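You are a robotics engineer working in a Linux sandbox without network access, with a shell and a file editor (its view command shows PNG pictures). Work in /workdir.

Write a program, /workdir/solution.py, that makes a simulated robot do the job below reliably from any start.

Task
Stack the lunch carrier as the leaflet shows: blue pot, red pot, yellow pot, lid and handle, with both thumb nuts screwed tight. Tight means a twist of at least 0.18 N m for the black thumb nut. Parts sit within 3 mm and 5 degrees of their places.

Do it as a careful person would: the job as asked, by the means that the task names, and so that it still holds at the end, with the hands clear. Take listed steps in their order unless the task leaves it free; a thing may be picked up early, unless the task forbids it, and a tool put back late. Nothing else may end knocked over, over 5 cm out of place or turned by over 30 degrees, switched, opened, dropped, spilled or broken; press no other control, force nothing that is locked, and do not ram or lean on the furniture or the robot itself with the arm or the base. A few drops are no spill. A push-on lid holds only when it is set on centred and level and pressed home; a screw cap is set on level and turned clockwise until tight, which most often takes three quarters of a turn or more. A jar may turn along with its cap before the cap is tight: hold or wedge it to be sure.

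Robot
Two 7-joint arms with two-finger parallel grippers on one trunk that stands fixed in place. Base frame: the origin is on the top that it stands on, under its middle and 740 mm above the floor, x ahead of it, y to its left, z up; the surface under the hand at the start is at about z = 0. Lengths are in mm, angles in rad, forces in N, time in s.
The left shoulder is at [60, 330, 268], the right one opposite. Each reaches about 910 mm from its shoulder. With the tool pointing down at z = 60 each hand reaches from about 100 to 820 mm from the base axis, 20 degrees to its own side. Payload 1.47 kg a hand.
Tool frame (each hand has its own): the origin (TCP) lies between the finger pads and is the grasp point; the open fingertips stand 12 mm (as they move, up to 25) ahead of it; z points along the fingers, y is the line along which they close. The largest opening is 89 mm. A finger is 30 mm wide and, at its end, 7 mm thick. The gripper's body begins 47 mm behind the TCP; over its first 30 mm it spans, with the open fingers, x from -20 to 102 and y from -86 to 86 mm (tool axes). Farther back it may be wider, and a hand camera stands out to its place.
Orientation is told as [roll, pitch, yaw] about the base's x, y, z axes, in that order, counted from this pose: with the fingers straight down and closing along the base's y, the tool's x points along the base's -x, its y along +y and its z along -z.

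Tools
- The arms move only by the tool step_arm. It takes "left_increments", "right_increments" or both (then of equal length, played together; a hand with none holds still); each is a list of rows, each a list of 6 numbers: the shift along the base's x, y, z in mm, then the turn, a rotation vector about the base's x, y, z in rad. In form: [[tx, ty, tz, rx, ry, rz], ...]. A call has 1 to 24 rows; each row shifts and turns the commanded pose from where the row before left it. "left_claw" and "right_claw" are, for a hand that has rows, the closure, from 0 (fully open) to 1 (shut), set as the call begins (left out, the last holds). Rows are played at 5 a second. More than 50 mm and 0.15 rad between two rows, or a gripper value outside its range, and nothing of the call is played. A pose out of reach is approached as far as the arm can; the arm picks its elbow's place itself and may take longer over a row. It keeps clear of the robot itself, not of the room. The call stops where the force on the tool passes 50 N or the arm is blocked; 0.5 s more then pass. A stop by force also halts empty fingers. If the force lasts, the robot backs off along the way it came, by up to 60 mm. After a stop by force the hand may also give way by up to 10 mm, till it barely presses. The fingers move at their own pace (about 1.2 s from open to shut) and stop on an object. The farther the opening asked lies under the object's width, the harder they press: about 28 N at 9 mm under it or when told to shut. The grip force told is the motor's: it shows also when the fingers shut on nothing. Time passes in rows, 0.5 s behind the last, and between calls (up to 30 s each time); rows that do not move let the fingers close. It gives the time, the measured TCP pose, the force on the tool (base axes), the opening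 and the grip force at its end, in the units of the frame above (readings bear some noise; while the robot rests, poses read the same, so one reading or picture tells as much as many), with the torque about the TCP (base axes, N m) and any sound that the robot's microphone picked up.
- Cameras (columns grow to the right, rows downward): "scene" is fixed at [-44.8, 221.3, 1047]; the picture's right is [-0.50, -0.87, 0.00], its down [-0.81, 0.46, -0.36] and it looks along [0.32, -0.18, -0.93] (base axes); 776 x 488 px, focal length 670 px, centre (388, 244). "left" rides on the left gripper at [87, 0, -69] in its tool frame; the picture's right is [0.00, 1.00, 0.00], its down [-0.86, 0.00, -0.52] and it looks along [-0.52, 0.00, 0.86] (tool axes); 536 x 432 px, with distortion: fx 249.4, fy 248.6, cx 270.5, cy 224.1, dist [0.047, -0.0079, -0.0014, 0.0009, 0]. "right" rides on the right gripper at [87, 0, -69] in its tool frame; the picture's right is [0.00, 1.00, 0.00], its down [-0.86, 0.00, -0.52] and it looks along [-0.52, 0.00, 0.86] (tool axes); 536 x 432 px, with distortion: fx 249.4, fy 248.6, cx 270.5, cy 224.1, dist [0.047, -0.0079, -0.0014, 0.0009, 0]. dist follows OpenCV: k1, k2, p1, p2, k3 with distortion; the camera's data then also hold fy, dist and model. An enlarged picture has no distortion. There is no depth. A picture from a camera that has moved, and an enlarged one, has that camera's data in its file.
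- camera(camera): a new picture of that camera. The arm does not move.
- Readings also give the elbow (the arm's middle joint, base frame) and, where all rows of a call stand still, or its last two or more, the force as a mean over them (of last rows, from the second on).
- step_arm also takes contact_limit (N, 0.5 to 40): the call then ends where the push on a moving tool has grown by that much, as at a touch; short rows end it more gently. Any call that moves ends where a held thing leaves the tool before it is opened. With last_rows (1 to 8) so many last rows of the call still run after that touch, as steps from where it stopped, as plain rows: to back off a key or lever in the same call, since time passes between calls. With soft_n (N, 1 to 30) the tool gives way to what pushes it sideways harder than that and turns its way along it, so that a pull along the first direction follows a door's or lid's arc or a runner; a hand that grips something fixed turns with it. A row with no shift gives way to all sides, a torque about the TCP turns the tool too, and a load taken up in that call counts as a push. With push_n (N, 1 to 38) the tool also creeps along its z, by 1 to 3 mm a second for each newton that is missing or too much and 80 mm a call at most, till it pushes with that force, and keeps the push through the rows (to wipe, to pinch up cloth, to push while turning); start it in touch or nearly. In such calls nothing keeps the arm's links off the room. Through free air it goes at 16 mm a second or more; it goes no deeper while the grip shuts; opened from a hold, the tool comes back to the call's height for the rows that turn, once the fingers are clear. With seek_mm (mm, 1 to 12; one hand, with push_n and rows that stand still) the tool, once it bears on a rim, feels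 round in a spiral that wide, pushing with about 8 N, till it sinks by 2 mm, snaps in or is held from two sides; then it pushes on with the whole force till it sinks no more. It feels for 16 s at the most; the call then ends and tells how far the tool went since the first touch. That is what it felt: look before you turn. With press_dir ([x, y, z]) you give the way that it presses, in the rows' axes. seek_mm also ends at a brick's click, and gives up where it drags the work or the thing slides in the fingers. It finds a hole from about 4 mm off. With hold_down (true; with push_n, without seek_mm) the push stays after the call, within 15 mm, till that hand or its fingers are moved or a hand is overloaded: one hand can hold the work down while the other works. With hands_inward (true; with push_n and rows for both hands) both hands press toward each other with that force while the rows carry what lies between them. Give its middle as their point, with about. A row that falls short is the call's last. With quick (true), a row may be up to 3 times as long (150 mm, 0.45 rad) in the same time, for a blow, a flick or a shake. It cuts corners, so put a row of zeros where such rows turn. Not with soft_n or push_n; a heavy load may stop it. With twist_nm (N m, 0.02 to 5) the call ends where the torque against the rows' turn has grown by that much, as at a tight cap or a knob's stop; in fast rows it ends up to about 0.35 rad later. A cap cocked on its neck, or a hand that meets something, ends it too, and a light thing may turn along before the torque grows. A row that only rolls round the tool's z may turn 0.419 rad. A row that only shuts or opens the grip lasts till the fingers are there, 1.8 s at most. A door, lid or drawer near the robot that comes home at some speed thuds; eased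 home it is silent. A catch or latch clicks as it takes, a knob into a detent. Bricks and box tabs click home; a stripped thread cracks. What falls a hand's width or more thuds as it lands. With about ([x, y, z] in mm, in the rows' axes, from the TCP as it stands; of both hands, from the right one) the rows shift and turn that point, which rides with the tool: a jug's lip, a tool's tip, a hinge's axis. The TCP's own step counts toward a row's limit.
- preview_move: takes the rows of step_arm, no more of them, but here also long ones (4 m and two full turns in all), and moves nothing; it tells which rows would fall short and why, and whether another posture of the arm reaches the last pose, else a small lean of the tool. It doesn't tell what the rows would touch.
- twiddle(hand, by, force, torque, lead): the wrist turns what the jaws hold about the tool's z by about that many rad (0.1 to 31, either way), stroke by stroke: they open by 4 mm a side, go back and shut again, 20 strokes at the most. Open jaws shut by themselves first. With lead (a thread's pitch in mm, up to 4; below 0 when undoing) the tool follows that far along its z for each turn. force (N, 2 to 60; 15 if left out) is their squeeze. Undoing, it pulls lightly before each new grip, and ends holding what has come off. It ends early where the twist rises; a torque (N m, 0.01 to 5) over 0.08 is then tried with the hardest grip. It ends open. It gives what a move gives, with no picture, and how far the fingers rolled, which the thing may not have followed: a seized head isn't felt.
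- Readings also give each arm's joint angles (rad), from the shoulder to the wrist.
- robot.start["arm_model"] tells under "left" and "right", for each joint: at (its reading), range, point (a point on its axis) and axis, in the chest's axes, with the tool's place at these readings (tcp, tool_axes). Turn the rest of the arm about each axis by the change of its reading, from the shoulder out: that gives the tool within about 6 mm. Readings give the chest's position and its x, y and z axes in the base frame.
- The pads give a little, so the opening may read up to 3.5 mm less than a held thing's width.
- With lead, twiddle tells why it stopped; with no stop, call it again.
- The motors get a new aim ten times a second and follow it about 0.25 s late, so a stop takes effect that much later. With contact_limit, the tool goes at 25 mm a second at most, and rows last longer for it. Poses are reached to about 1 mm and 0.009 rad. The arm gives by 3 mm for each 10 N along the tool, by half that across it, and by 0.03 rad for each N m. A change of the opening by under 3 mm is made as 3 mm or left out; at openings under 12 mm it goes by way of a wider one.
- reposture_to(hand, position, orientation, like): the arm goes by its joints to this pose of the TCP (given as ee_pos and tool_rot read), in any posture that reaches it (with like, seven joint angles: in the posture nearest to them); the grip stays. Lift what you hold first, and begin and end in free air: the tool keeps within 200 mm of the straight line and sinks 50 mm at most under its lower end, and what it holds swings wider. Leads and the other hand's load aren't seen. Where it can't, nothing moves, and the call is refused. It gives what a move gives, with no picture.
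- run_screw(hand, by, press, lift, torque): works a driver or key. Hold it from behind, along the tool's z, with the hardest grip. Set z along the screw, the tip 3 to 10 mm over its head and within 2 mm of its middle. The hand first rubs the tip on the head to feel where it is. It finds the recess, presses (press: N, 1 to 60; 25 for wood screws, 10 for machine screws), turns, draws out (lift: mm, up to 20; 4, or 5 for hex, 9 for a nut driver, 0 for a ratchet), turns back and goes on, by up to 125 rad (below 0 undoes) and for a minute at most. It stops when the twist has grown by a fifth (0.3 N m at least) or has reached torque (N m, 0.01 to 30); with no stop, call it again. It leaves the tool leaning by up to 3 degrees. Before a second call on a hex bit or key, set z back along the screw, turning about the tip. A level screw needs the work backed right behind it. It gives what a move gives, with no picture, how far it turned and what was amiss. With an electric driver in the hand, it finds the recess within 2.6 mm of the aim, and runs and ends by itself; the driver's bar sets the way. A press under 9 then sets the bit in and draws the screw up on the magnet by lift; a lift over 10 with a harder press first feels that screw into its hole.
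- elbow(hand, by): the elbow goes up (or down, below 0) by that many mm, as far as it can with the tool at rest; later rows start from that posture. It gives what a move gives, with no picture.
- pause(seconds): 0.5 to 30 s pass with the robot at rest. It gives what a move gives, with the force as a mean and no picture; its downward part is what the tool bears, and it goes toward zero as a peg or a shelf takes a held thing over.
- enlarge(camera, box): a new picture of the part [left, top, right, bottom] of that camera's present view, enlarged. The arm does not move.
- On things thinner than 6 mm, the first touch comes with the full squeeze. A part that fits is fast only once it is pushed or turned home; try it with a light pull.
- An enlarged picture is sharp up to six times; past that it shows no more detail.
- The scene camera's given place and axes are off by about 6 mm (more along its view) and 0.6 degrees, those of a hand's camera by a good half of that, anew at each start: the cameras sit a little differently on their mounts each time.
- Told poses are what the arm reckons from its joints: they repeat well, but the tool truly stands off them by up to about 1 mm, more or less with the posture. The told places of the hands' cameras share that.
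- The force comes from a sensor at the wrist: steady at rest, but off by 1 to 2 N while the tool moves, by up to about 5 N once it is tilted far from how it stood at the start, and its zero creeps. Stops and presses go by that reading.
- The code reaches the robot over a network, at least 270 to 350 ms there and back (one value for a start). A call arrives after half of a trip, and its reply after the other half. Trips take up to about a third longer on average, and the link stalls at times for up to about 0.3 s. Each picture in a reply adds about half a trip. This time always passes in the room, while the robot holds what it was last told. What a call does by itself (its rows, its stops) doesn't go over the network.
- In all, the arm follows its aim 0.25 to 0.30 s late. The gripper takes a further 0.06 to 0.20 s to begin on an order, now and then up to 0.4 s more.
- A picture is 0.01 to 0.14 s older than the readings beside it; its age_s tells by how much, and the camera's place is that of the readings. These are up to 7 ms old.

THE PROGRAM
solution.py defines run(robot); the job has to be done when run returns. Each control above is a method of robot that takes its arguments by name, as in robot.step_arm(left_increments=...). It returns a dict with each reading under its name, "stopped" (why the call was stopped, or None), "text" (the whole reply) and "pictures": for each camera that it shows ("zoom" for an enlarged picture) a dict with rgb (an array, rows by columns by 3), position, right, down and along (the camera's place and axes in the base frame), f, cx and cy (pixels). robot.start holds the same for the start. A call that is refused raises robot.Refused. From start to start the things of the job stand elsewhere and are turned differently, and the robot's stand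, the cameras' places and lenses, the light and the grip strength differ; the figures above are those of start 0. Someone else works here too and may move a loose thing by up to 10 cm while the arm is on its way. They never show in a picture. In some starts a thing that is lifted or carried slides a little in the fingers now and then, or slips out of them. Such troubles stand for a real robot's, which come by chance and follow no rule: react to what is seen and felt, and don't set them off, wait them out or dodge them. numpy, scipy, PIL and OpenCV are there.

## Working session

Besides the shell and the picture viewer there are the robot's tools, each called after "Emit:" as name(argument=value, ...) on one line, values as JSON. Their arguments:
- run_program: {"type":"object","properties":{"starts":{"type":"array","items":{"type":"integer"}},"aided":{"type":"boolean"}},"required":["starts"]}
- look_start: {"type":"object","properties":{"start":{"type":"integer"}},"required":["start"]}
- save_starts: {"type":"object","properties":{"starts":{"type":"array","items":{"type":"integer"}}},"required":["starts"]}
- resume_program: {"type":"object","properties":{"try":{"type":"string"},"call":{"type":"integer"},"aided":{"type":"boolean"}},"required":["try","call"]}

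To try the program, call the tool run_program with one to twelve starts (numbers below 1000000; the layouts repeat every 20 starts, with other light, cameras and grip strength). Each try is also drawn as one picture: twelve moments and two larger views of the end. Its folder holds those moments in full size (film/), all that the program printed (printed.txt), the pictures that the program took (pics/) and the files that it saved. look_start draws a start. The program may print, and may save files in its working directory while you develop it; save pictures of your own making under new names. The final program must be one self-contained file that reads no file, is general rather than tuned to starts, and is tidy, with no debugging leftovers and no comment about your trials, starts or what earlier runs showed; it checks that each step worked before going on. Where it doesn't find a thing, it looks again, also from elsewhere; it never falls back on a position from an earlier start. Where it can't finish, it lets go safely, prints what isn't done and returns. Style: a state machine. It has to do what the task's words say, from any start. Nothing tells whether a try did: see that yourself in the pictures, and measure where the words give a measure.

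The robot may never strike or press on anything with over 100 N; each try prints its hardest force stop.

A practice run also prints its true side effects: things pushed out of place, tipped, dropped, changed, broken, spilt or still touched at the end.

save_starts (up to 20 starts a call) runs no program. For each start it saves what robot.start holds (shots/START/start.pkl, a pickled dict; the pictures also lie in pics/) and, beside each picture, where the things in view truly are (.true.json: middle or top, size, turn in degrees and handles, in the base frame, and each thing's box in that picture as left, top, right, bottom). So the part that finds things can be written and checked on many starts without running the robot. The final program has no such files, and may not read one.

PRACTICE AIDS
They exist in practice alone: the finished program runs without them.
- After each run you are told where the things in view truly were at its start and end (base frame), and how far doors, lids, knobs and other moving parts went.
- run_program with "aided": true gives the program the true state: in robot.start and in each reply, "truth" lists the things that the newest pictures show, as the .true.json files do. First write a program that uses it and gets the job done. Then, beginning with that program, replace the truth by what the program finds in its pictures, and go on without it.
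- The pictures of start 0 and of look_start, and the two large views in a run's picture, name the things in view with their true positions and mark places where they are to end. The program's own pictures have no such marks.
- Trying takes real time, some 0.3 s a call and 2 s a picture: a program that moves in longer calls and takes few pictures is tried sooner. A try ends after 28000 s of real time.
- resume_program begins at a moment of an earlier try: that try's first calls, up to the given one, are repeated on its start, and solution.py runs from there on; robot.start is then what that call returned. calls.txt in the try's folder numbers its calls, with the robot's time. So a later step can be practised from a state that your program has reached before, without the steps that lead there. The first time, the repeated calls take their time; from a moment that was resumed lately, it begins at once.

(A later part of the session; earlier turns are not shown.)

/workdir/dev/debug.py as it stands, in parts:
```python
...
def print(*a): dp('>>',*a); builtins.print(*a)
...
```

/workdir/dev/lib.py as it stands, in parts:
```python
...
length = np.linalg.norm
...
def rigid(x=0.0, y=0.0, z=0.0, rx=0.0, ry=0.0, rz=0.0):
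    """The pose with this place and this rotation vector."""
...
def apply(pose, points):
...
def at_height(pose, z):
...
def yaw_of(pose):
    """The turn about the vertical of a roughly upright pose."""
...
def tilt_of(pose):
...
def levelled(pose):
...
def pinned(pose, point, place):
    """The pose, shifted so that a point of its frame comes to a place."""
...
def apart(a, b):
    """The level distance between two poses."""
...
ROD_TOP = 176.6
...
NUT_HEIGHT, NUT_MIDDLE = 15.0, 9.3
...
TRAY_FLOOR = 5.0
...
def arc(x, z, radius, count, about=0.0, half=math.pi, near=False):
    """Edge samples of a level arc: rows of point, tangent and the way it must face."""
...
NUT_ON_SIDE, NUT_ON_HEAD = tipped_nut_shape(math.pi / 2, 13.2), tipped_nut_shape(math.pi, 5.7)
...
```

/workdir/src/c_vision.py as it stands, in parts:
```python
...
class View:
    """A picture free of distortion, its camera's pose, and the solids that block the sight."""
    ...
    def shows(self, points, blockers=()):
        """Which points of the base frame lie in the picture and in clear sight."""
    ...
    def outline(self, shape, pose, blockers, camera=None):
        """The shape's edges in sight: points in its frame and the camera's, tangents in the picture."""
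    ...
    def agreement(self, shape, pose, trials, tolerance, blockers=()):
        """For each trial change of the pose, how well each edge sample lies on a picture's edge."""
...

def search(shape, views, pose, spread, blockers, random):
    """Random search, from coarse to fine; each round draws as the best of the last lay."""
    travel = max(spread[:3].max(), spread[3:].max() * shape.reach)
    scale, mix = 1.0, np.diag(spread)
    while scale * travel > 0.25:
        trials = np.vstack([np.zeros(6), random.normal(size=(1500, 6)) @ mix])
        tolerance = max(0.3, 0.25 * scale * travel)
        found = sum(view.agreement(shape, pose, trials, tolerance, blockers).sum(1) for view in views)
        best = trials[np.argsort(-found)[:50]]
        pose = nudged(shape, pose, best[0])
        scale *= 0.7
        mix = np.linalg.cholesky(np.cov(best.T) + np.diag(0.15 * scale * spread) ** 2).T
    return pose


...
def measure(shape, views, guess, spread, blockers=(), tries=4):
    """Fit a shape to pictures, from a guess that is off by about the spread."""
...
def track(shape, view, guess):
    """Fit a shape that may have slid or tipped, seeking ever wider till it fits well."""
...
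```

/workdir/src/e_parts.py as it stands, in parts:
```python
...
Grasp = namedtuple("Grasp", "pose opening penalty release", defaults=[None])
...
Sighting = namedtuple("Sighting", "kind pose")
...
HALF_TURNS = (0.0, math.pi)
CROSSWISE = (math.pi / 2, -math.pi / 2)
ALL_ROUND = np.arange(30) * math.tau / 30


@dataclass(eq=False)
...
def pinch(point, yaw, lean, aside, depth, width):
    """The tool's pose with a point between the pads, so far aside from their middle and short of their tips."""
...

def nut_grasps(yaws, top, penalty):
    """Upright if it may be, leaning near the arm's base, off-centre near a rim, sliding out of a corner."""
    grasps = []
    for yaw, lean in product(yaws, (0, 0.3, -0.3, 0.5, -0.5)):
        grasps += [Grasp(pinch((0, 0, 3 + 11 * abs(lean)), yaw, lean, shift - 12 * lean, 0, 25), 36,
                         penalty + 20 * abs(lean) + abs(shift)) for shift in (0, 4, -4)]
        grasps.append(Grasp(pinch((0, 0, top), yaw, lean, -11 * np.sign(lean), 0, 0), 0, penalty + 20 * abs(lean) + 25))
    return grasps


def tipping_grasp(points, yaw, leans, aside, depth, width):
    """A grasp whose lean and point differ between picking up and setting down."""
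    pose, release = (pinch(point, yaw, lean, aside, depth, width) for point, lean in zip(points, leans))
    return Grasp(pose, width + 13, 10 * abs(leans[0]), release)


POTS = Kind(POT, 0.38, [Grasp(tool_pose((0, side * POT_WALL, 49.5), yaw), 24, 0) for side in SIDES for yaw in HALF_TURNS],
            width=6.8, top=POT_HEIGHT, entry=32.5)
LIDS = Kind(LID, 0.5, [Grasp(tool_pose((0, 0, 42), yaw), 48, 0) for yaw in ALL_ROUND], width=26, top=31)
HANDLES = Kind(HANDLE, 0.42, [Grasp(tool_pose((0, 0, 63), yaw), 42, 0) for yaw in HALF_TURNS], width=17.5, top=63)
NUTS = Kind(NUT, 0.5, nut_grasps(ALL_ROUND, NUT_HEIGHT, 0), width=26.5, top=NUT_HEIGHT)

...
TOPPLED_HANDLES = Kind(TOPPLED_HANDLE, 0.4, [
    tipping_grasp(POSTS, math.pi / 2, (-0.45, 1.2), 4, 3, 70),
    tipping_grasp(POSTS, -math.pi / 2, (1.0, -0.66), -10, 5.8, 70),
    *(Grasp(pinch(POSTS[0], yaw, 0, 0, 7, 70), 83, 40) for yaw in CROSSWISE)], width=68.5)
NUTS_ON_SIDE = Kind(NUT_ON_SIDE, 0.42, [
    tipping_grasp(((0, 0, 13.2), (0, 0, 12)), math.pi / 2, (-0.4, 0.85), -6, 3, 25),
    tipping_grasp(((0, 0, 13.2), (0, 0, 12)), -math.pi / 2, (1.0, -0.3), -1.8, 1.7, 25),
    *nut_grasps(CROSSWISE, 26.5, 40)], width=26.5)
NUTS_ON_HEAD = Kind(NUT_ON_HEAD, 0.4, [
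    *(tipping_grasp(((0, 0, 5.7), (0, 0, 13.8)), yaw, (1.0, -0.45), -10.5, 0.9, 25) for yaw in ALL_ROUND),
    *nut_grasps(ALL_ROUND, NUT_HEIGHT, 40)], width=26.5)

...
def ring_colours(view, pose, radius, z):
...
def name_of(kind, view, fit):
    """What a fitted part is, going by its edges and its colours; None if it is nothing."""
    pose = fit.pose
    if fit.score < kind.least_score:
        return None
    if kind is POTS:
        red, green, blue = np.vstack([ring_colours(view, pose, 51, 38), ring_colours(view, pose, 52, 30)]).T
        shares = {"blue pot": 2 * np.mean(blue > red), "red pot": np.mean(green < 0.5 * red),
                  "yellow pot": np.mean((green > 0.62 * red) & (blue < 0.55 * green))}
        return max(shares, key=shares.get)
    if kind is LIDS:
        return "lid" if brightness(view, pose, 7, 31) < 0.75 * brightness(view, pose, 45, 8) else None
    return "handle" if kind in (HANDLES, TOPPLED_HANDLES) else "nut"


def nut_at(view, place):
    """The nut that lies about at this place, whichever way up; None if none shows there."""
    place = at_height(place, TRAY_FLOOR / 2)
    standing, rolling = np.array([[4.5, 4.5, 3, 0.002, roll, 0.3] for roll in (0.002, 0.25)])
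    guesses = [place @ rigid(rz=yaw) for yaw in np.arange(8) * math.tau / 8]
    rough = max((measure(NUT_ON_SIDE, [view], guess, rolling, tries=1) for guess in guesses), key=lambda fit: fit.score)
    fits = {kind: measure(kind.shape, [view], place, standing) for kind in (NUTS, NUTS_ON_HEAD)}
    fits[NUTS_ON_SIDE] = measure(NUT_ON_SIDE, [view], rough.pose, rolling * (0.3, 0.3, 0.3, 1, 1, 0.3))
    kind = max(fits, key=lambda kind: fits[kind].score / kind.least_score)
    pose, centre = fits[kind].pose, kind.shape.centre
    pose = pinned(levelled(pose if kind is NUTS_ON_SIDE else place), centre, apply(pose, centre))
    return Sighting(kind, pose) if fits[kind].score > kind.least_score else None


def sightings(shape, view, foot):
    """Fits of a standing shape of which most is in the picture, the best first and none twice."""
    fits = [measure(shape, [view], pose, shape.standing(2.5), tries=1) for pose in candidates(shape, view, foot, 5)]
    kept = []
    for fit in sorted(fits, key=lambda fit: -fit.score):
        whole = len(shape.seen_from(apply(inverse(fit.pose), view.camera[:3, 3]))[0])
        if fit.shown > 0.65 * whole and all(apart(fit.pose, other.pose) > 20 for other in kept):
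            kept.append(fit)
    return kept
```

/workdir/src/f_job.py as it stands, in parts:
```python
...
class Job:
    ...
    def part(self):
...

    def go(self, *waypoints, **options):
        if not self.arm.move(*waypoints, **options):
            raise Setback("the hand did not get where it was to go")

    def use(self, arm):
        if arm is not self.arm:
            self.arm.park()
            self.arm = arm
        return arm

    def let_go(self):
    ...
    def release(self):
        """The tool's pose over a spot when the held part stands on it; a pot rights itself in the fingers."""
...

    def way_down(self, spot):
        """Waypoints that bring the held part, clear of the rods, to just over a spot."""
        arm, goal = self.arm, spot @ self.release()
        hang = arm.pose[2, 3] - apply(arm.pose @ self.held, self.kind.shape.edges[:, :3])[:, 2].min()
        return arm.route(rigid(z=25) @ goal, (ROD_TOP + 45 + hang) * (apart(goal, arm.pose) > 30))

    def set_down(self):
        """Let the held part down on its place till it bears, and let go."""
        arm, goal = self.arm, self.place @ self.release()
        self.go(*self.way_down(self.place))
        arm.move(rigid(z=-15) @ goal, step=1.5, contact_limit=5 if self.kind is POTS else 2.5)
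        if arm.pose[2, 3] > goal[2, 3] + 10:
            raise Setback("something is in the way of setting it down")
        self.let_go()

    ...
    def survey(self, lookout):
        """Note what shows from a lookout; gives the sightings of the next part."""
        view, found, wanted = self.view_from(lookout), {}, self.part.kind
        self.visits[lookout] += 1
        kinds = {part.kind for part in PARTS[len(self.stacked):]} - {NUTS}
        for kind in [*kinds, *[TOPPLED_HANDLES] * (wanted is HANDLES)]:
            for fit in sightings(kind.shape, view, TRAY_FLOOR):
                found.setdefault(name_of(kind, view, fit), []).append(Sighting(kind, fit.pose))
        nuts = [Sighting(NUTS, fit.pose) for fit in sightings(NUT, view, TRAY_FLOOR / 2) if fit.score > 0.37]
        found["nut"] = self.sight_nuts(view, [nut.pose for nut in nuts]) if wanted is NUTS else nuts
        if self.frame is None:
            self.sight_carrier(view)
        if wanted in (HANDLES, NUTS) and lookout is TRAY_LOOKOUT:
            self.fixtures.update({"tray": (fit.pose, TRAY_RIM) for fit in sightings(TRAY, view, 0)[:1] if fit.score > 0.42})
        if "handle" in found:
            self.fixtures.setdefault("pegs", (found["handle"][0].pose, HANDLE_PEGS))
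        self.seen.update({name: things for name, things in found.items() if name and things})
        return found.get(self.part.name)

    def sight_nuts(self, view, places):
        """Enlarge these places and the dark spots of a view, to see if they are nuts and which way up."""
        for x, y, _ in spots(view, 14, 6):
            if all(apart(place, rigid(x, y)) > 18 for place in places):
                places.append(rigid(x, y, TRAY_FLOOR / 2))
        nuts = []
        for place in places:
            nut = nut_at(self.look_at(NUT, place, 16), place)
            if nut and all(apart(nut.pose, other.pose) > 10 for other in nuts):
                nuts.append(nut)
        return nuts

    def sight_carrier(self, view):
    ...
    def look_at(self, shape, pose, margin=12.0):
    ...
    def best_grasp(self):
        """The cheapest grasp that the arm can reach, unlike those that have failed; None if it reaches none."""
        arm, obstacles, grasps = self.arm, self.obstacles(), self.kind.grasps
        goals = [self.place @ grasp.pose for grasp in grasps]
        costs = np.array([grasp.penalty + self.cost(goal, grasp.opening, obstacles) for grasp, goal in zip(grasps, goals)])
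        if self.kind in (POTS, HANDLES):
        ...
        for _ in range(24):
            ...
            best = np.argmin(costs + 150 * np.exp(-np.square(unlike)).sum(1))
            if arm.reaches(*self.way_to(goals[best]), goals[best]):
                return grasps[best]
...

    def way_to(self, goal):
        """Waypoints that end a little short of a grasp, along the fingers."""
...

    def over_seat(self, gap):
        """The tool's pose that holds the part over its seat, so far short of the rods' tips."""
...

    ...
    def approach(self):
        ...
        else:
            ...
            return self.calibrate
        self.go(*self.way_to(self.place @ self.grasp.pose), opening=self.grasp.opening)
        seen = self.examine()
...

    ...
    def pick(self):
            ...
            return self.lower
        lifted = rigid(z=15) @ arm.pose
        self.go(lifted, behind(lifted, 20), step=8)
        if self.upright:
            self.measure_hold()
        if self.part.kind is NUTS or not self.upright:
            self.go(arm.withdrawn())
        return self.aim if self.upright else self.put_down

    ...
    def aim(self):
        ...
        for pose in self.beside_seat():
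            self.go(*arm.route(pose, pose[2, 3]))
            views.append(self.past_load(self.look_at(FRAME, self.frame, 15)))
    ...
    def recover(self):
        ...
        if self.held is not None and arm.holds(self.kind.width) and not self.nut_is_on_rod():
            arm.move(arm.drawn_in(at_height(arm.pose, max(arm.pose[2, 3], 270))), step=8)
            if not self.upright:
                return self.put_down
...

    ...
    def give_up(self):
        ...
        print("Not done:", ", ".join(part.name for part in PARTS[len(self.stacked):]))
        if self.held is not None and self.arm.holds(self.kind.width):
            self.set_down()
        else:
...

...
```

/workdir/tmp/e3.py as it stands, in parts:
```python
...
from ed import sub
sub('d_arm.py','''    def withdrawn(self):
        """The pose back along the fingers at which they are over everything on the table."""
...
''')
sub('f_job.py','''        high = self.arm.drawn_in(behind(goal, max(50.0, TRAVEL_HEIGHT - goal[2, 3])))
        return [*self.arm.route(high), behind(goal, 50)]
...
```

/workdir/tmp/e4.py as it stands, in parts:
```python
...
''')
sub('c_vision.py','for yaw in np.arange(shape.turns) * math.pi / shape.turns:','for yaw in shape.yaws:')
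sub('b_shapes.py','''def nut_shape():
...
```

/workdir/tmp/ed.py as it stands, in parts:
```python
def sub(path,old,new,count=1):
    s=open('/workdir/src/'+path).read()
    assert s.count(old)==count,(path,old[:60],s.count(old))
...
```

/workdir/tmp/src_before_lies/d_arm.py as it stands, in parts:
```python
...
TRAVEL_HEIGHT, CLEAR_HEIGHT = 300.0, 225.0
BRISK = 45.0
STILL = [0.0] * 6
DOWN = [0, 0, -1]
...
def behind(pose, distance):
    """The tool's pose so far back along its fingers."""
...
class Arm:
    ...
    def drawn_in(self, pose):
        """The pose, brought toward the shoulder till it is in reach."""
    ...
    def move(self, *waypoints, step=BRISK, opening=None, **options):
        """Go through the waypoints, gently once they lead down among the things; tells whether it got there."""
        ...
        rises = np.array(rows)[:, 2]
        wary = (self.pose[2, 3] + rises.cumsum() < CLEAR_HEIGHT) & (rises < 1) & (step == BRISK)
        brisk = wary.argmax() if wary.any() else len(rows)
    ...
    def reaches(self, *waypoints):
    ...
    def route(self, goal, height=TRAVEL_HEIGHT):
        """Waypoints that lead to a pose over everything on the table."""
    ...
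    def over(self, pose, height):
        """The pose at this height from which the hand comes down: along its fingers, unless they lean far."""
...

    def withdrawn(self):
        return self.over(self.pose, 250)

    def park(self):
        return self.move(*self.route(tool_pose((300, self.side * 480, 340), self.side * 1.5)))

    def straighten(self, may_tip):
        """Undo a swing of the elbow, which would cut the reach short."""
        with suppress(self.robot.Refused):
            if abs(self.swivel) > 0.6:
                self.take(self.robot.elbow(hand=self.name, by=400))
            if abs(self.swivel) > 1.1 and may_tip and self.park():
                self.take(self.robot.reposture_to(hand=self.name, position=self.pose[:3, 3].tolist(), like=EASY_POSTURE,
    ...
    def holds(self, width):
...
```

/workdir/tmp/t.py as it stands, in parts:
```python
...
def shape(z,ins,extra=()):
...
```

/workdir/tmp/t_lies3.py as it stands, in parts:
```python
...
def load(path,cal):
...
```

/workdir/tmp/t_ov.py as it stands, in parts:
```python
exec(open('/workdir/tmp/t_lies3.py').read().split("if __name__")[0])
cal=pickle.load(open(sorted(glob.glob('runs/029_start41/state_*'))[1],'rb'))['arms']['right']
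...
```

```bash
cd /workdir && cat > tmp/e1.py <<'E'
import sys; sys.path.insert(0,'/workdir/tmp')
from ed import sub
def between(F,a,b):
    s=open('/workdir/src/'+F).read(); i=s.index(a); return s[i:s.index(b,i)]
sub('c_vision.py','''def search(shape, views,''','''def weakest_side(shape, view, pose):
    """How well those edges fit whose direction fits worst; a table's or a tray's edge runs only one way."""
    weights = (view.outline(shape, pose, ())[2] @ arc(0, 0, 1, 12)[:, :2].T) ** 8
    return (view.agreement(shape, pose, np.zeros((1, 6)), 0.5)[0] @ weights / (weights.sum(0) + 1e-6)).min()


def search(shape, views,''')
F='e_parts.py'
sub(F,between(F,'def nut_grasps(','def tipping_grasp'),'''def nut_grasps(yaws, penalty):
    """Upright if it may be, leaning near the arm's base, off-centre near a rim."""
    return [Grasp(pinch((0, 0, 3 + 11 * abs(lean)), yaw, lean, shift - 12 * lean, 0, 25), 36,
                  penalty + 20 * abs(lean) + abs(shift)) for yaw, lean, shift in product(yaws, LEANS, (0, 4, -4))]


def nut_slides(penalty):
    """Shut fingers on a nut's upper face, to draw it out of a corner."""
    return [Grasp(pinch((0, 0, NUT_HEIGHT), yaw, lean, -11 * np.sign(lean), 0, 0), 0, penalty + 20 * abs(lean))
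            for yaw, lean in product(ALL_ROUND, LEANS)]


''')
sub(F,'ALL_ROUND = np.arange(30) * math.tau / 30\n','ALL_ROUND = np.arange(30) * math.tau / 30\nLEANS = (0, 0.3, -0.3, 0.5, -0.5)\n')
sub(F,'nut_grasps(ALL_ROUND, NUT_HEIGHT, 0),','nut_grasps(ALL_ROUND, 0) + nut_slides(25),')
sub(F,'*nut_grasps(CROSSWISE, 26.5, 40)]','*nut_grasps(CROSSWISE, 40)]')
sub(F,'*nut_grasps(ALL_ROUND, NUT_HEIGHT, 40)]','*nut_grasps(ALL_ROUND, 40), *nut_slides(65)]')
sub(F,'''    if fit.score < kind.least_score:
        return None
''','''    if fit.score < kind.least_score or weakest_side(kind.shape, view, pose) < 0.6 * kind.least_score:
        return None
    if kind is NUTS_ON_SIDE:
        around = pinned(view.camera, (0, 0, 0), apply(pose, kind.shape.centre))
        inner, outer = (ring_colours(view, around, radius, 0)[:, 0] for radius in (5.5, 21))
        return "nut" if np.median(inner) < 0.75 * np.percentile(outer, 30) else None
''')
sub(F,between(F,'    guesses = [place @ rigid(rz=yaw) for yaw in np.arange(8)','def sightings('),'''    rough = [measure(NUT_ON_SIDE, [view], place @ rigid(rz=yaw), rolling, tries=1).pose for yaw in np.arange(8) * math.tau / 8]
    lying = levelled(max(rough, key=lambda pose: weakest_side(NUT_ON_SIDE, view, pose)))
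    fits = [(kind, measure(kind.shape, [view], place, standing)) for kind in (NUTS, NUTS_ON_HEAD)]
    fits += [(NUTS_ON_SIDE, measure(NUT_ON_SIDE, [view], lying @ rigid(rz=yaw), rolling * (0.6, 0.6, 0.6, 1, 1, 0.6), tries=3))
             for yaw in HALF_TURNS]
    for kind, fit in sorted(fits, key=lambda pair: -pair[1].score / pair[0].least_score):
        if name_of(kind, view, fit):
            pose, centre = levelled(fit.pose if kind is NUTS_ON_SIDE else place), kind.shape.centre
            return Sighting(kind, pinned(pose, centre, apply(fit.pose, centre)))
    return None


''')
F='d_arm.py'
sub(F,'BRISK = 45.0\n','BRISK, LADEN = 45.0, 24.0\n')
sub(F,'(step == BRISK)','(step >= LADEN)')
sub(F,'''    def withdrawn(self):
        return self.over(self.pose, 250)
''','''    def withdrawn(self):
        return self.over(self.pose, 250)

    def way_in(self, goal):
        """Waypoints that end a little short of a grasp, along the fingers."""
        return [*self.route(self.over(goal, TRAVEL_HEIGHT)), behind(goal, 50)]

    def way_out(self, goal):
        """Waypoints that lift a thing off its place and then clear of the table."""
        lifted = rigid(z=15) @ goal if tilt_of(goal) < 0.6 else behind(goal, 15)
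        return [lifted, behind(lifted, 20), self.over(behind(lifted, 20), 250)]
''')
F='f_job.py'
sub(F,'''    def go(self, *waypoints, **options):
        if not self.arm.move(*waypoints, **options):''','''    def go(self, *waypoints, step=None, **options):
        if not self.arm.move(*waypoints, step=step or (BRISK if self.held is None else LADEN), **options):''')
sub(F,between(F,'    def way_down(self, spot):','    def set_down'),'''    def clear_height(self):
        """How high the tool has to be for the held part to pass over the rods."""
        lowest = apply(self.arm.pose @ self.held, self.kind.shape.edges[:, :3])[:, 2].min()
        return self.arm.pose[2, 3] - lowest + ROD_TOP + 40

    def way_down(self, spot):
        """Waypoints that bring the held part to just over a spot."""
        goal = spot @ self.release()
        return self.arm.route(rigid(z=25) @ goal, self.clear_height() * (apart(goal, self.arm.pose) > 30))

''')
sub(F,'''        if self.frame is None:
            self.sight_carrier(view)
        if wanted in''','''        if self.setbacks and wanted is not NUTS and self.part.name not in found:
            found[self.part.name] = self.sight_askew(view)
        if self.frame is None:
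            self.sight_carrier(view)
        if wanted in''')
sub(F,'''        if "handle" in found:''','''        if found.get("handle"):''')
sub(F,'''    def sight_nuts(self''','''    def sight_askew(self, view):
        """Enlarge where the next part was, or might be, and seek it there at any tilt."""
        guesses = [seen for seen in self.seen.get(self.part.name, ()) if view.shows(seen.pose[None, :3, 3])[0]]
        for kind in [self.part.kind, *[TOPPLED_HANDLES] * (self.part.kind is HANDLES)]:
            guesses += [Sighting(kind, fit.pose) for fit in sightings(kind.shape, view, TRAY_FLOOR)[:1]
                        if weakest_side(kind.shape, view, fit.pose) > 0.12]
        for kind, guess in guesses:
            enlarged = self.look_at(kind.shape, guess, 35)
            fit = track(kind.shape, enlarged, guess)
            if name_of(kind, enlarged, fit) == self.part.name:
                return [Sighting(kind, fit.pose)]
        return []

    def sight_nuts(self''')
sub(F,between(F,'    def way_to(self, goal):','    def over_seat'),'')
sub(F,'arm.reaches(*self.way_to(goals[best]), goals[best])','arm.reaches(*arm.way_in(goals[best]), goals[best], *arm.way_out(goals[best]))')
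sub(F,'self.go(*self.way_to(self.place','self.go(*arm.way_in(self.place')
sub(F,'''        lifted = rigid(z=15) @ arm.pose
        self.go(lifted, behind(lifted, 20), step=8)
''','''        *lift, clear = arm.way_out(arm.pose)
        self.go(*lift, step=8)
''')
sub(F,'''            self.go(arm.withdrawn())
        return self.aim if''','''            self.go(clear)
        return self.aim if''')
sub(F,'self.go(*arm.route(pose, pose[2, 3]))','self.go(*arm.route(pose, self.clear_height()))')
sub(F,'''            arm.move(arm.drawn_in(at_height(arm.pose, max(arm.pose[2, 3], 270))), step=8)
''','''            upward = arm.drawn_in(at_height(arm.pose, max(arm.pose[2, 3], self.clear_height())))
            arm.move(upward if self.kind in (POTS, LIDS, HANDLES) else arm.withdrawn(), step=8)
''')
sub(F,between(F,'        if self.held is not None and self.arm.holds(self.kind.width):\n            self.set_down()','        self.arm.park()\n        return None'),'''        with suppress(Setback):
            if self.held is not None and self.arm.holds(self.kind.width):
                self.set_down()
        if self.held is not None and self.arm.holds(self.kind.width):
            self.arm.move(at_height(self.arm.pose, 0), step=3, contact_limit=3)
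        self.let_go()
''')
E
python tmp/e1.py && dev/build.sh && cat > tmp/t_feat.py <<'E'
exec(open('/workdir/tmp/t_lies3.py').read().split("def job")[0])
def job(o):
    d=load(o['path'],o['cal']); v=View(d['pic'],d['cam']); r=nut_at(v,rigid(*o['place'],2.5))
    return o['tag'],o['true'] and o['true'][1]//45*45,r and {NUTS:0,NUTS_ON_SIDE:90,NUTS_ON_HEAD:180}[r.kind],r and round(math.degrees(yaw_of(r.pose)))
def job2(f):
    S=pickle.load(open(f,'rb')); out=[]
    for kind,n,vi in ((POTS,'pot',(1,3)),(LIDS,'lid',(3,)),(HANDLES,'handle',(3,))):
      for i in vi:
        v=S['views'][i]; v=View(v['pic'],v['cam'],v['block'])
        for x in sightings(kind.shape,v,5):
            if any(n in t['name'] and (n!='pot' or 'lid' not in t['name']) and length(x.pose[:2,3]-t['centre'][:2])<12 for t in S['truth']): out.append((n,x.score,weakest_side(kind.shape,v,x.pose)))
    return out
if __name__=='__main__':
    from multiprocessing import Pool
    S=[o for i,o in enumerate(pickle.load(open('tmp/nutset.pkl','rb'))) if (o['was']!='None' or o['true']) and (o['was']!='NUTS' or i%3==0) or i%6==0]
    R=Pool(2).map(job,S); print(Counter((r[1],r[2]) for r in R)); print([r for r in R if r[1]!=r[2] or r[1]==90])
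    R=sum(Pool(2).map(job2,sorted(glob.glob('/workdir/runs/*/survey.pkl'))),[])
    for n in ('pot','lid','handle'): print(n,np.round(np.percentile([r[1:] for r in R if r[0]==n],[0,10,50],axis=0).T*100))
E
python tmp/t_feat.py
```

```text
Counter({(None, None): 63, (0, 0): 29, (90, 90): 16, (90, None): 3, (180, 180): 2})
[('22/90', 90, 90, -45), ('22/111', 90, 90, -44), ('22/126', 90, 90, -44), ('26/82', 90, 90, 162), ('26/97', 90, 90, 160), ('35/82', 90, 90, -70), ('35/116', 90, 90, -71), ('35/134', 90, 90, -71), ('35/188', 90, None, None), ('35/197', 90, None, None), ('35/221', 90, 90, -70), ('35/236', 90, 90, -70), ('35/239', 90, None, None), ('35/257', 90, 90, -70), ('35/275', 90, 90, -70), ('35/287', 90, 90, 72), ('35/299', 90, 90, 72), ('35/317', 90, 90, 71), ('35/320', 90, 90, 72)]
pot [[49. 53. 58.]
 [41. 47. 53.]]
lid [[67. 67. 69.]
 [64. 65. 67.]]
handle [[49. 50. 51.]
 [42. 44. 46.]]
```

```bash
cd /workdir && ls && wc -l src/*.py solution.py && cat dev/build.sh
```

```text
__pycache__
dev
pics
runs
shots
solution.py
src
start0
tmp
    81 src/a_geometry.py
   218 src/b_shapes.py
   251 src/c_vision.py
   237 src/d_arm.py
   140 src/e_parts.py
   633 src/f_job.py
  1560 solution.py
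  3120 total
#!/bin/bash
# build.sh [extra files...]  -> solution.py ; no args = clean
cd /workdir; cat src/[a-z]_*.py > dev/lib.py; cat dev/lib.py "$@" > solution.py; python -m py_compile solution.py
```

```bash
cd /workdir && cat src/a_geometry.py src/b_shapes.py
```

```text
"""Stack the lunch carrier: blue pot, red pot, yellow pot, lid, handle and two thumb nuts.

Things are found and measured by fitting edge models to the hand cameras' pictures. The
camera of the carrying hand sees both the part and the rods, so that each part is aimed
relative to the rods and not by dead reckoning. A state machine takes the parts in turn.
Lengths are in mm, angles in rad, poses are 4 x 4 matrices.
"""
import math
from collections import Counter, namedtuple
from contextlib import suppress
from dataclasses import dataclass
from itertools import product

import cv2
import numpy as np
from scipy.spatial.transform import Rotation

# ------------------------------------------------------------------------------------ poses

inverse = np.linalg.inv
length = np.linalg.norm
FINGERS_DOWN = np.diag([-1.0, 1.0, -1.0, 1.0])


def rigid(x=0.0, y=0.0, z=0.0, rx=0.0, ry=0.0, rz=0.0):
    """The pose with this place and this rotation vector."""
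    pose = np.eye(4)
    pose[:3, :3] = Rotation.from_rotvec([rx, ry, rz]).as_matrix()
    pose[:3, 3] = x, y, z
    return pose


def numbers(pose):
    """Place and rotation vector of a pose: the inverse of rigid."""
    return np.r_[pose[:3, 3], Rotation.from_matrix(pose[:3, :3]).as_rotvec()]


def increment(start, goal):
    """Shift and turn, in the base's axes, that lead from one pose to another."""
    return np.r_[goal[:3, 3] - start[:3, 3], numbers(goal @ inverse(start))[3:]]


def apply(pose, points):
    return np.asarray(points, float) @ pose[:3, :3].T + pose[:3, 3]


def at_height(pose, z):
    return rigid(z=z - pose[2, 3]) @ pose


def wrap(angle):
    return (angle + math.pi) % math.tau - math.pi


def yaw_of(pose):
    """The turn about the vertical of a roughly upright pose."""
    return math.atan2(pose[1, 0] - pose[0, 1], pose[0, 0] + pose[1, 1])


def tilt_of(pose):
    return math.acos(min(1.0, abs(pose[2, 2])))


def levelled(pose):
    return rigid(*pose[:3, 3], rz=yaw_of(pose))


def pinned(pose, point, place):
    """The pose, shifted so that a point of its frame comes to a place."""
    return rigid(*(place - apply(pose, point))) @ pose


def apart(a, b):
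    """The level distance between two poses."""
    return length(a[:2, 3] - b[:2, 3])


def tool_pose(place, yaw, pitch=0.0):
    return rigid(*place, rz=yaw) @ rigid(ry=pitch) @ FINGERS_DOWN


# ----------------------------------------------------------------------------------- shapes

ROD_X = 74.0
ROD_TOP = 176.6
POT_HEIGHT = 44.0
POT_WALL = 54.0
NUT_HEIGHT, NUT_MIDDLE = 15.0, 9.3
TOPPLED = math.radians(95)
TRAY_FLOOR = 5.0
TRAY_HALF = np.array([150.0, 130.0])
SIDES = (1, -1)


def arc(x, z, radius, count, about=0.0, half=math.pi, near=False):
    """Edge samples of a level arc: rows of point, tangent and the way it must face."""
    angle = about + half * ((2 * np.arange(count) + 1) / count - 1)
    out = np.c_[np.cos(angle), np.sin(angle), np.zeros(count)]
    return np.c_[[x, 0, z] + radius * out, np.cross([0, 0, 1], out), out * near]


def line(start, end, count, facing=(0, 0, 0)):
    """Edge samples of a straight edge."""
    way = np.subtract(end, start)
    points = start + np.outer((np.arange(count) + 0.5) / count, way)
    return np.c_[points, np.tile(np.r_[way / length(way), facing], (count, 1))]


def hidden(points, eye, solids):
    """Which points lie behind upright cylinders, given as x, y, radius, bottom, top."""
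    ray = eye - points
    rise = np.where(abs(ray[:, 2]) < 1e-6, 1e-6, ray[:, 2])
    covered = np.zeros(len(points), bool)
    for x, y, radius, bottom, top in solids:
        enter, leave = np.clip(np.sort([(z - points[:, 2]) / rise for z in (bottom, top)], 0), 0, 1)
        off = points[:, :2] - (x, y)
        nearest = np.clip(-(off * ray[:, :2]).sum(1) / (ray[:, :2] ** 2 + 1e-9).sum(1), enter, leave)
        covered |= (leave > enter) & (length(off + nearest[:, None] * ray[:, :2], axis=1) < radius)
    return covered


class Shape:
    """Edge model of a thing, with the origin under its middle and x along its length.

    top: the edges that lie in about one level plane; the thing is first sought by them.
    edges: its other sharp edges. posts: cylinders (x, radius, bottom, top, samples) that
    show an outline. solids: cylinders that hide what lies behind them. bores: holes
    (x, radius, bottom, top) whose lower edge shows through them. turns: in how many steps
    it is sought through half a turn.
    """

    def __init__(self, top, edges=(), posts=(), solids=(), turns=1, bores=()):
        self.top = np.vstack(top)
        self.edges = np.vstack([*top, *edges])
        self.posts, self.solids, self.bores = list(posts), list(solids), bores
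        self.yaws = np.arange(turns) * math.pi / turns
        self.reach = length(self.edges[:, :2], axis=1).max()
        self.centre = np.array([0, 0, (self.edges[:, 2].min() + self.edges[:, 2].max()) / 2])

    def standing(self, off, height=3.0):
        """The spread of the pose of this thing on a level surface, if its edges are so far off."""
        return np.array([off, off, height, 0.002, 0.002, off / self.reach])

    def held(self):
        """The spread of the pose of this thing in the fingers, where it may slide."""
        return np.array([3, 3, 4, 0.07, 0.07, 3 / self.reach])

    def raised(self, z):
        """The same shape, standing so much higher."""
        lift = np.r_[0, 0, z, np.zeros(6)]
        return Shape([self.top + lift], [self.edges[len(self.top):] + lift],
                     [(x, radius, bottom + z, top + z, count) for x, radius, bottom, top, count in self.posts],
                     [(x, y, radius, bottom + z, top + z) for x, y, radius, bottom, top in self.solids])

    def seen_from(self, eye):
        """Points and tangents of the edges that show from a place in the thing's frame."""
        edges = [self.edges]
        for x, radius, bottom, top, count in self.posts:
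            bearing = math.atan2(eye[1], eye[0] - x)
            aside = math.acos(radius / max(radius, math.hypot(eye[0] - x, eye[1])))
            for angle in (bearing + aside, bearing - aside):
                foot = [x + radius * math.cos(angle), radius * math.sin(angle)]
                edges.append(line(foot + [bottom], foot + [top], count))
        edges = np.vstack(edges)
        points, facing = edges[:, :3], edges[:, 6:]
        sight = (eye - points) / length(eye - points, axis=1, keepdims=True)
        edges = edges[(~facing.any(1) | ((facing * sight).sum(1) > 0.15)) & ~hidden(points, eye, self.solids)]
        for x, radius, bottom, top in self.bores:
            lower = arc(x, bottom, radius, 36)
            exits = lower[:, :2] + (eye[:2] - lower[:, :2]) * (top - bottom) / (eye[2] - bottom)
            edges = np.vstack([edges, lower[length(exits - (x, 0), axis=1) < radius - 0.8]])
        return edges[:, :3], edges[:, 3:6]


class Tipped(Shape):
    """A shape turned about its x by an angle, with the point at middle on its z axis at this height."""

    def __init__(self, shape, angle, middle, height, solids, turns):
        self.upright, self.pose = shape, rigid(z=height, rx=angle) @ rigid(z=-middle)
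        points, tangents = self.seen_from(np.array([0, 0, 400]))
        super().__init__([np.c_[points, tangents, 0 * points]], solids=solids, turns=turns)
        self.yaws, self.centre = np.r_[self.yaws, self.yaws + math.pi], np.array([0, 0, height])

    def seen_from(self, eye):
        eye = apply(inverse(self.pose), eye)
        points, tangents = self.upright.seen_from(eye)
        across = abs(tangents @ eye) < 0.8 * length(eye)
        return apply(self.pose, points[across]), tangents[across] @ self.pose[:3, :3].T


def eyelet(side, radius, hole, bottom, top):
    """Upper edges and lower edge of a ring that goes over a rod."""
    x, outward = side * ROD_X, math.acos(side)
    return ([arc(x, top, radius, 26, outward, 2.15), arc(x, top, hole, 20)],
            [arc(x, bottom, radius, 14, outward, 2.15, near=True)])


def pot_shape():
    top = [arc(0, POT_HEIGHT, 55.45, 70), arc(0, POT_HEIGHT, 52.3, 70)]
    edges, solids = [arc(0, 4.5, 56, 50, near=True)], [(0, 0, 55.0, 4.5, 43)]
    for side in SIDES:
        upper, lower = eyelet(side, 11.0, 4.0, 32.5, 39.5)
        top += upper + [line([side * 57, y, 39.5], [side * 65, y, 39.5], 4) for y in (8, -8)]
        edges += lower
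        solids += [(side * ROD_X, 0, 10.4, 33, 39), (side * 61, 0, 7.6, 33, 39)]
    return Shape(top, edges, [(0, 56, 6, 41, 6)], solids, turns=36)


def lid_shape():
    return Shape([arc(0, 8.1, 56, 110)], [arc(0, 30.8, 12.8, 36), arc(0, 17.5, 12.8, 24, near=True)],
                 [(0, 12.8, 19, 29, 4)], [(0, 0, 12.2, 10, 30), (0, 0, 55.4, 5, 7.6)])


def handle_shape():
    top, edges, solids = [], [], []
    for side in SIDES:
        upper, lower = eyelet(side, 11.4, 4.2, 30.3, 36.1)
        top += upper + [line([side * 38, y, 36], [side * 64, y, 36], 12) for y in (9.7, -9.7)]
        edges += lower + [arc(side * ROD_X, 0, 7.8, 14, near=True)]
        edges += [line([-30, side * 9.7, 36], [30, side * 9.7, 36], 10),
                  line([-62, side * 9.7, 30.1], [62, side * 9.7, 30.1], 20, (0, side, 0))]
        edges += [line([side * x, -6, 71.2], [side * x, 6, 71.2], 7) for x in (32.3, 34.6)]
        for y in (6.85, -6.85):
            edges += [line([side * 34.8, y, 39], [side * 34.8, y, 70], 14, (side, 0, 0)),
                      line([side * 32.4, y, 71.2], [side * 34.5, y, 71.2], 6)]
        solids += [(side * ROD_X, 0, 10.8, 31, 35.4), (side * ROD_X, 0, 7.2, 0, 31)]
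        solids += [(side * 33.3, y, 1.2, 36, 70.5) for y in np.linspace(-5.4, 5.4, 7)]
    solids += [(x, 0, 8.5, 55, 70) for x in range(-24, 25, 6)]
    solids += [(x, 0, 9.0, 31, 35) for x in range(-63, 64, 7)]
    return Shape(top, edges, [(side * ROD_X, 7.8, 1, 29, 7) for side in SIDES], solids, turns=60,
                 bores=[(side * ROD_X, 4.4, 0, 36.1) for side in SIDES])


def toppled_handle_shape():
    edges = [line([-62, 9.7, z], [62, 9.7, z], 24) for z in (30.1, 36)]
    solids = [(x, 2, 6, 0, 22) for x in range(-80, 81, 10)] + [(x, -26, 9, 0, 18) for x in (-26, -13, 0, 13, 26)]
    for side in SIDES:
        edges += [line([side * x, 6.85, 38], [side * x, 6.85, 70], 12) for x in (32.3, 34.6)]
        edges += [arc(side * ROD_X, z, radius, 10, math.pi / 2, 1.3) for z, radius in ((0, 7.8), (36.1, 11.4))]
        solids += [(side * ROD_X, y, 8, 0, 22) for y in (15, 28)]
    return Tipped(Shape(edges, posts=[(side * ROD_X, 7.8, 1, 29, 14) for side in SIDES]), TOPPLED, 36, 11.2, solids, turns=60)


def lobes(z, count, near=False):
    """Edge samples of a nut's wavy rim."""
    out, along, facing = np.split(arc(0, 0, 1, count, near=near), 3, axis=1)
    phase = 10 * np.arctan2(out[:, 1:2], out[:, :1])
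    radius = 13.45 + 0.45 * np.cos(phase)
    way = radius * along - 4.5 * np.sin(phase) * out
    return np.c_[radius * out + [0, 0, z], way / length(way, axis=1, keepdims=True), facing]


def nut_shape():
    return Shape([lobes(14.8, 80), arc(0, NUT_HEIGHT, 3.26, 20)], [lobes(3.6, 60, near=True)],
                 solids=[(0, 0, 12.4, 3.6, 14.5)], turns=20)


def tipped_nut_shape(angle, height):
    edges = [lobes(14.8, 60), lobes(3.6, 60), arc(0, 0.2, 9.6, 60), arc(0, 0, 4.3, 24), arc(0, NUT_HEIGHT, 3.26, 20)]
    solids = [(0, 0, 12.6, 3.9, 14.5), (0, 0, 9.0, 0.5, 4)]
    return Tipped(Shape(edges, (), [(0, 13.7, 4, 14.5, 10), (0, 9.6, 0.5, 3.5, 3)], solids), angle, NUT_MIDDLE, height,
                  [(0, 0, 14, 0, 2 * height)], turns=12)


def frame_shape():
    top, edges, posts = [], [], []
    for side in SIDES:
        top += [arc(0, 5.8, 60, 40, side * math.pi / 2, 1.35),
                line([side * 83.7, -10, 5.8], [side * 83.7, 10, 5.8], 7)]
        top += [line([side * 60, y, 5.8], [side * 83, y, 5.8], 8) for y in (11.4, -11.4)]
        edges += [arc(side * ROD_X, ROD_TOP, 2.0, 10)]
        posts += [(side * ROD_X, 2.9, 20, 153, 36), (side * ROD_X, 2.9, 157, 174.5, 12)]
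    return Shape(top, edges, posts, [(side * ROD_X, 0, 2.6, 0, 175) for side in SIDES], turns=36)


def tray_shape():
    def border(inset, z):
        x, y = TRAY_HALF - inset
        return ([line([18 - x, side * y, z], [x - 18, side * y, z], 40) for side in SIDES]
                + [line([side * x, 18 - y, z], [side * x, y - 18, z], 36) for side in SIDES])

    return Shape(border(1, 16), border(4.5, 16) + border(6, TRAY_FLOOR), turns=90)


def tray_rim():
    """The rim of the tray, as a row of upright cylinders."""
    corners = [arc(0, 0, 18, 5, math.atan2(y, x), math.pi / 4)[:, :2] + (x, y) * (TRAY_HALF - 19)
               for x, y in product(SIDES, SIDES)]
    return [(*point * (1 - 2 / TRAY_HALF), 3.5, 0, 17) for point in np.vstack([TRAY.top[:, :2], *corners])]


POT, LID, HANDLE, NUT = pot_shape(), lid_shape(), handle_shape(), nut_shape()
TOPPLED_HANDLE = toppled_handle_shape()
NUT_ON_SIDE, NUT_ON_HEAD = tipped_nut_shape(math.pi / 2, 13.2), tipped_nut_shape(math.pi, 5.7)
FRAME, TRAY = frame_shape(), tray_shape()
TRAY_RIM = tray_rim()
HANDLE_PEGS = [(side * ROD_X, 0, 3.5, 0, 20) for side in SIDES]
```

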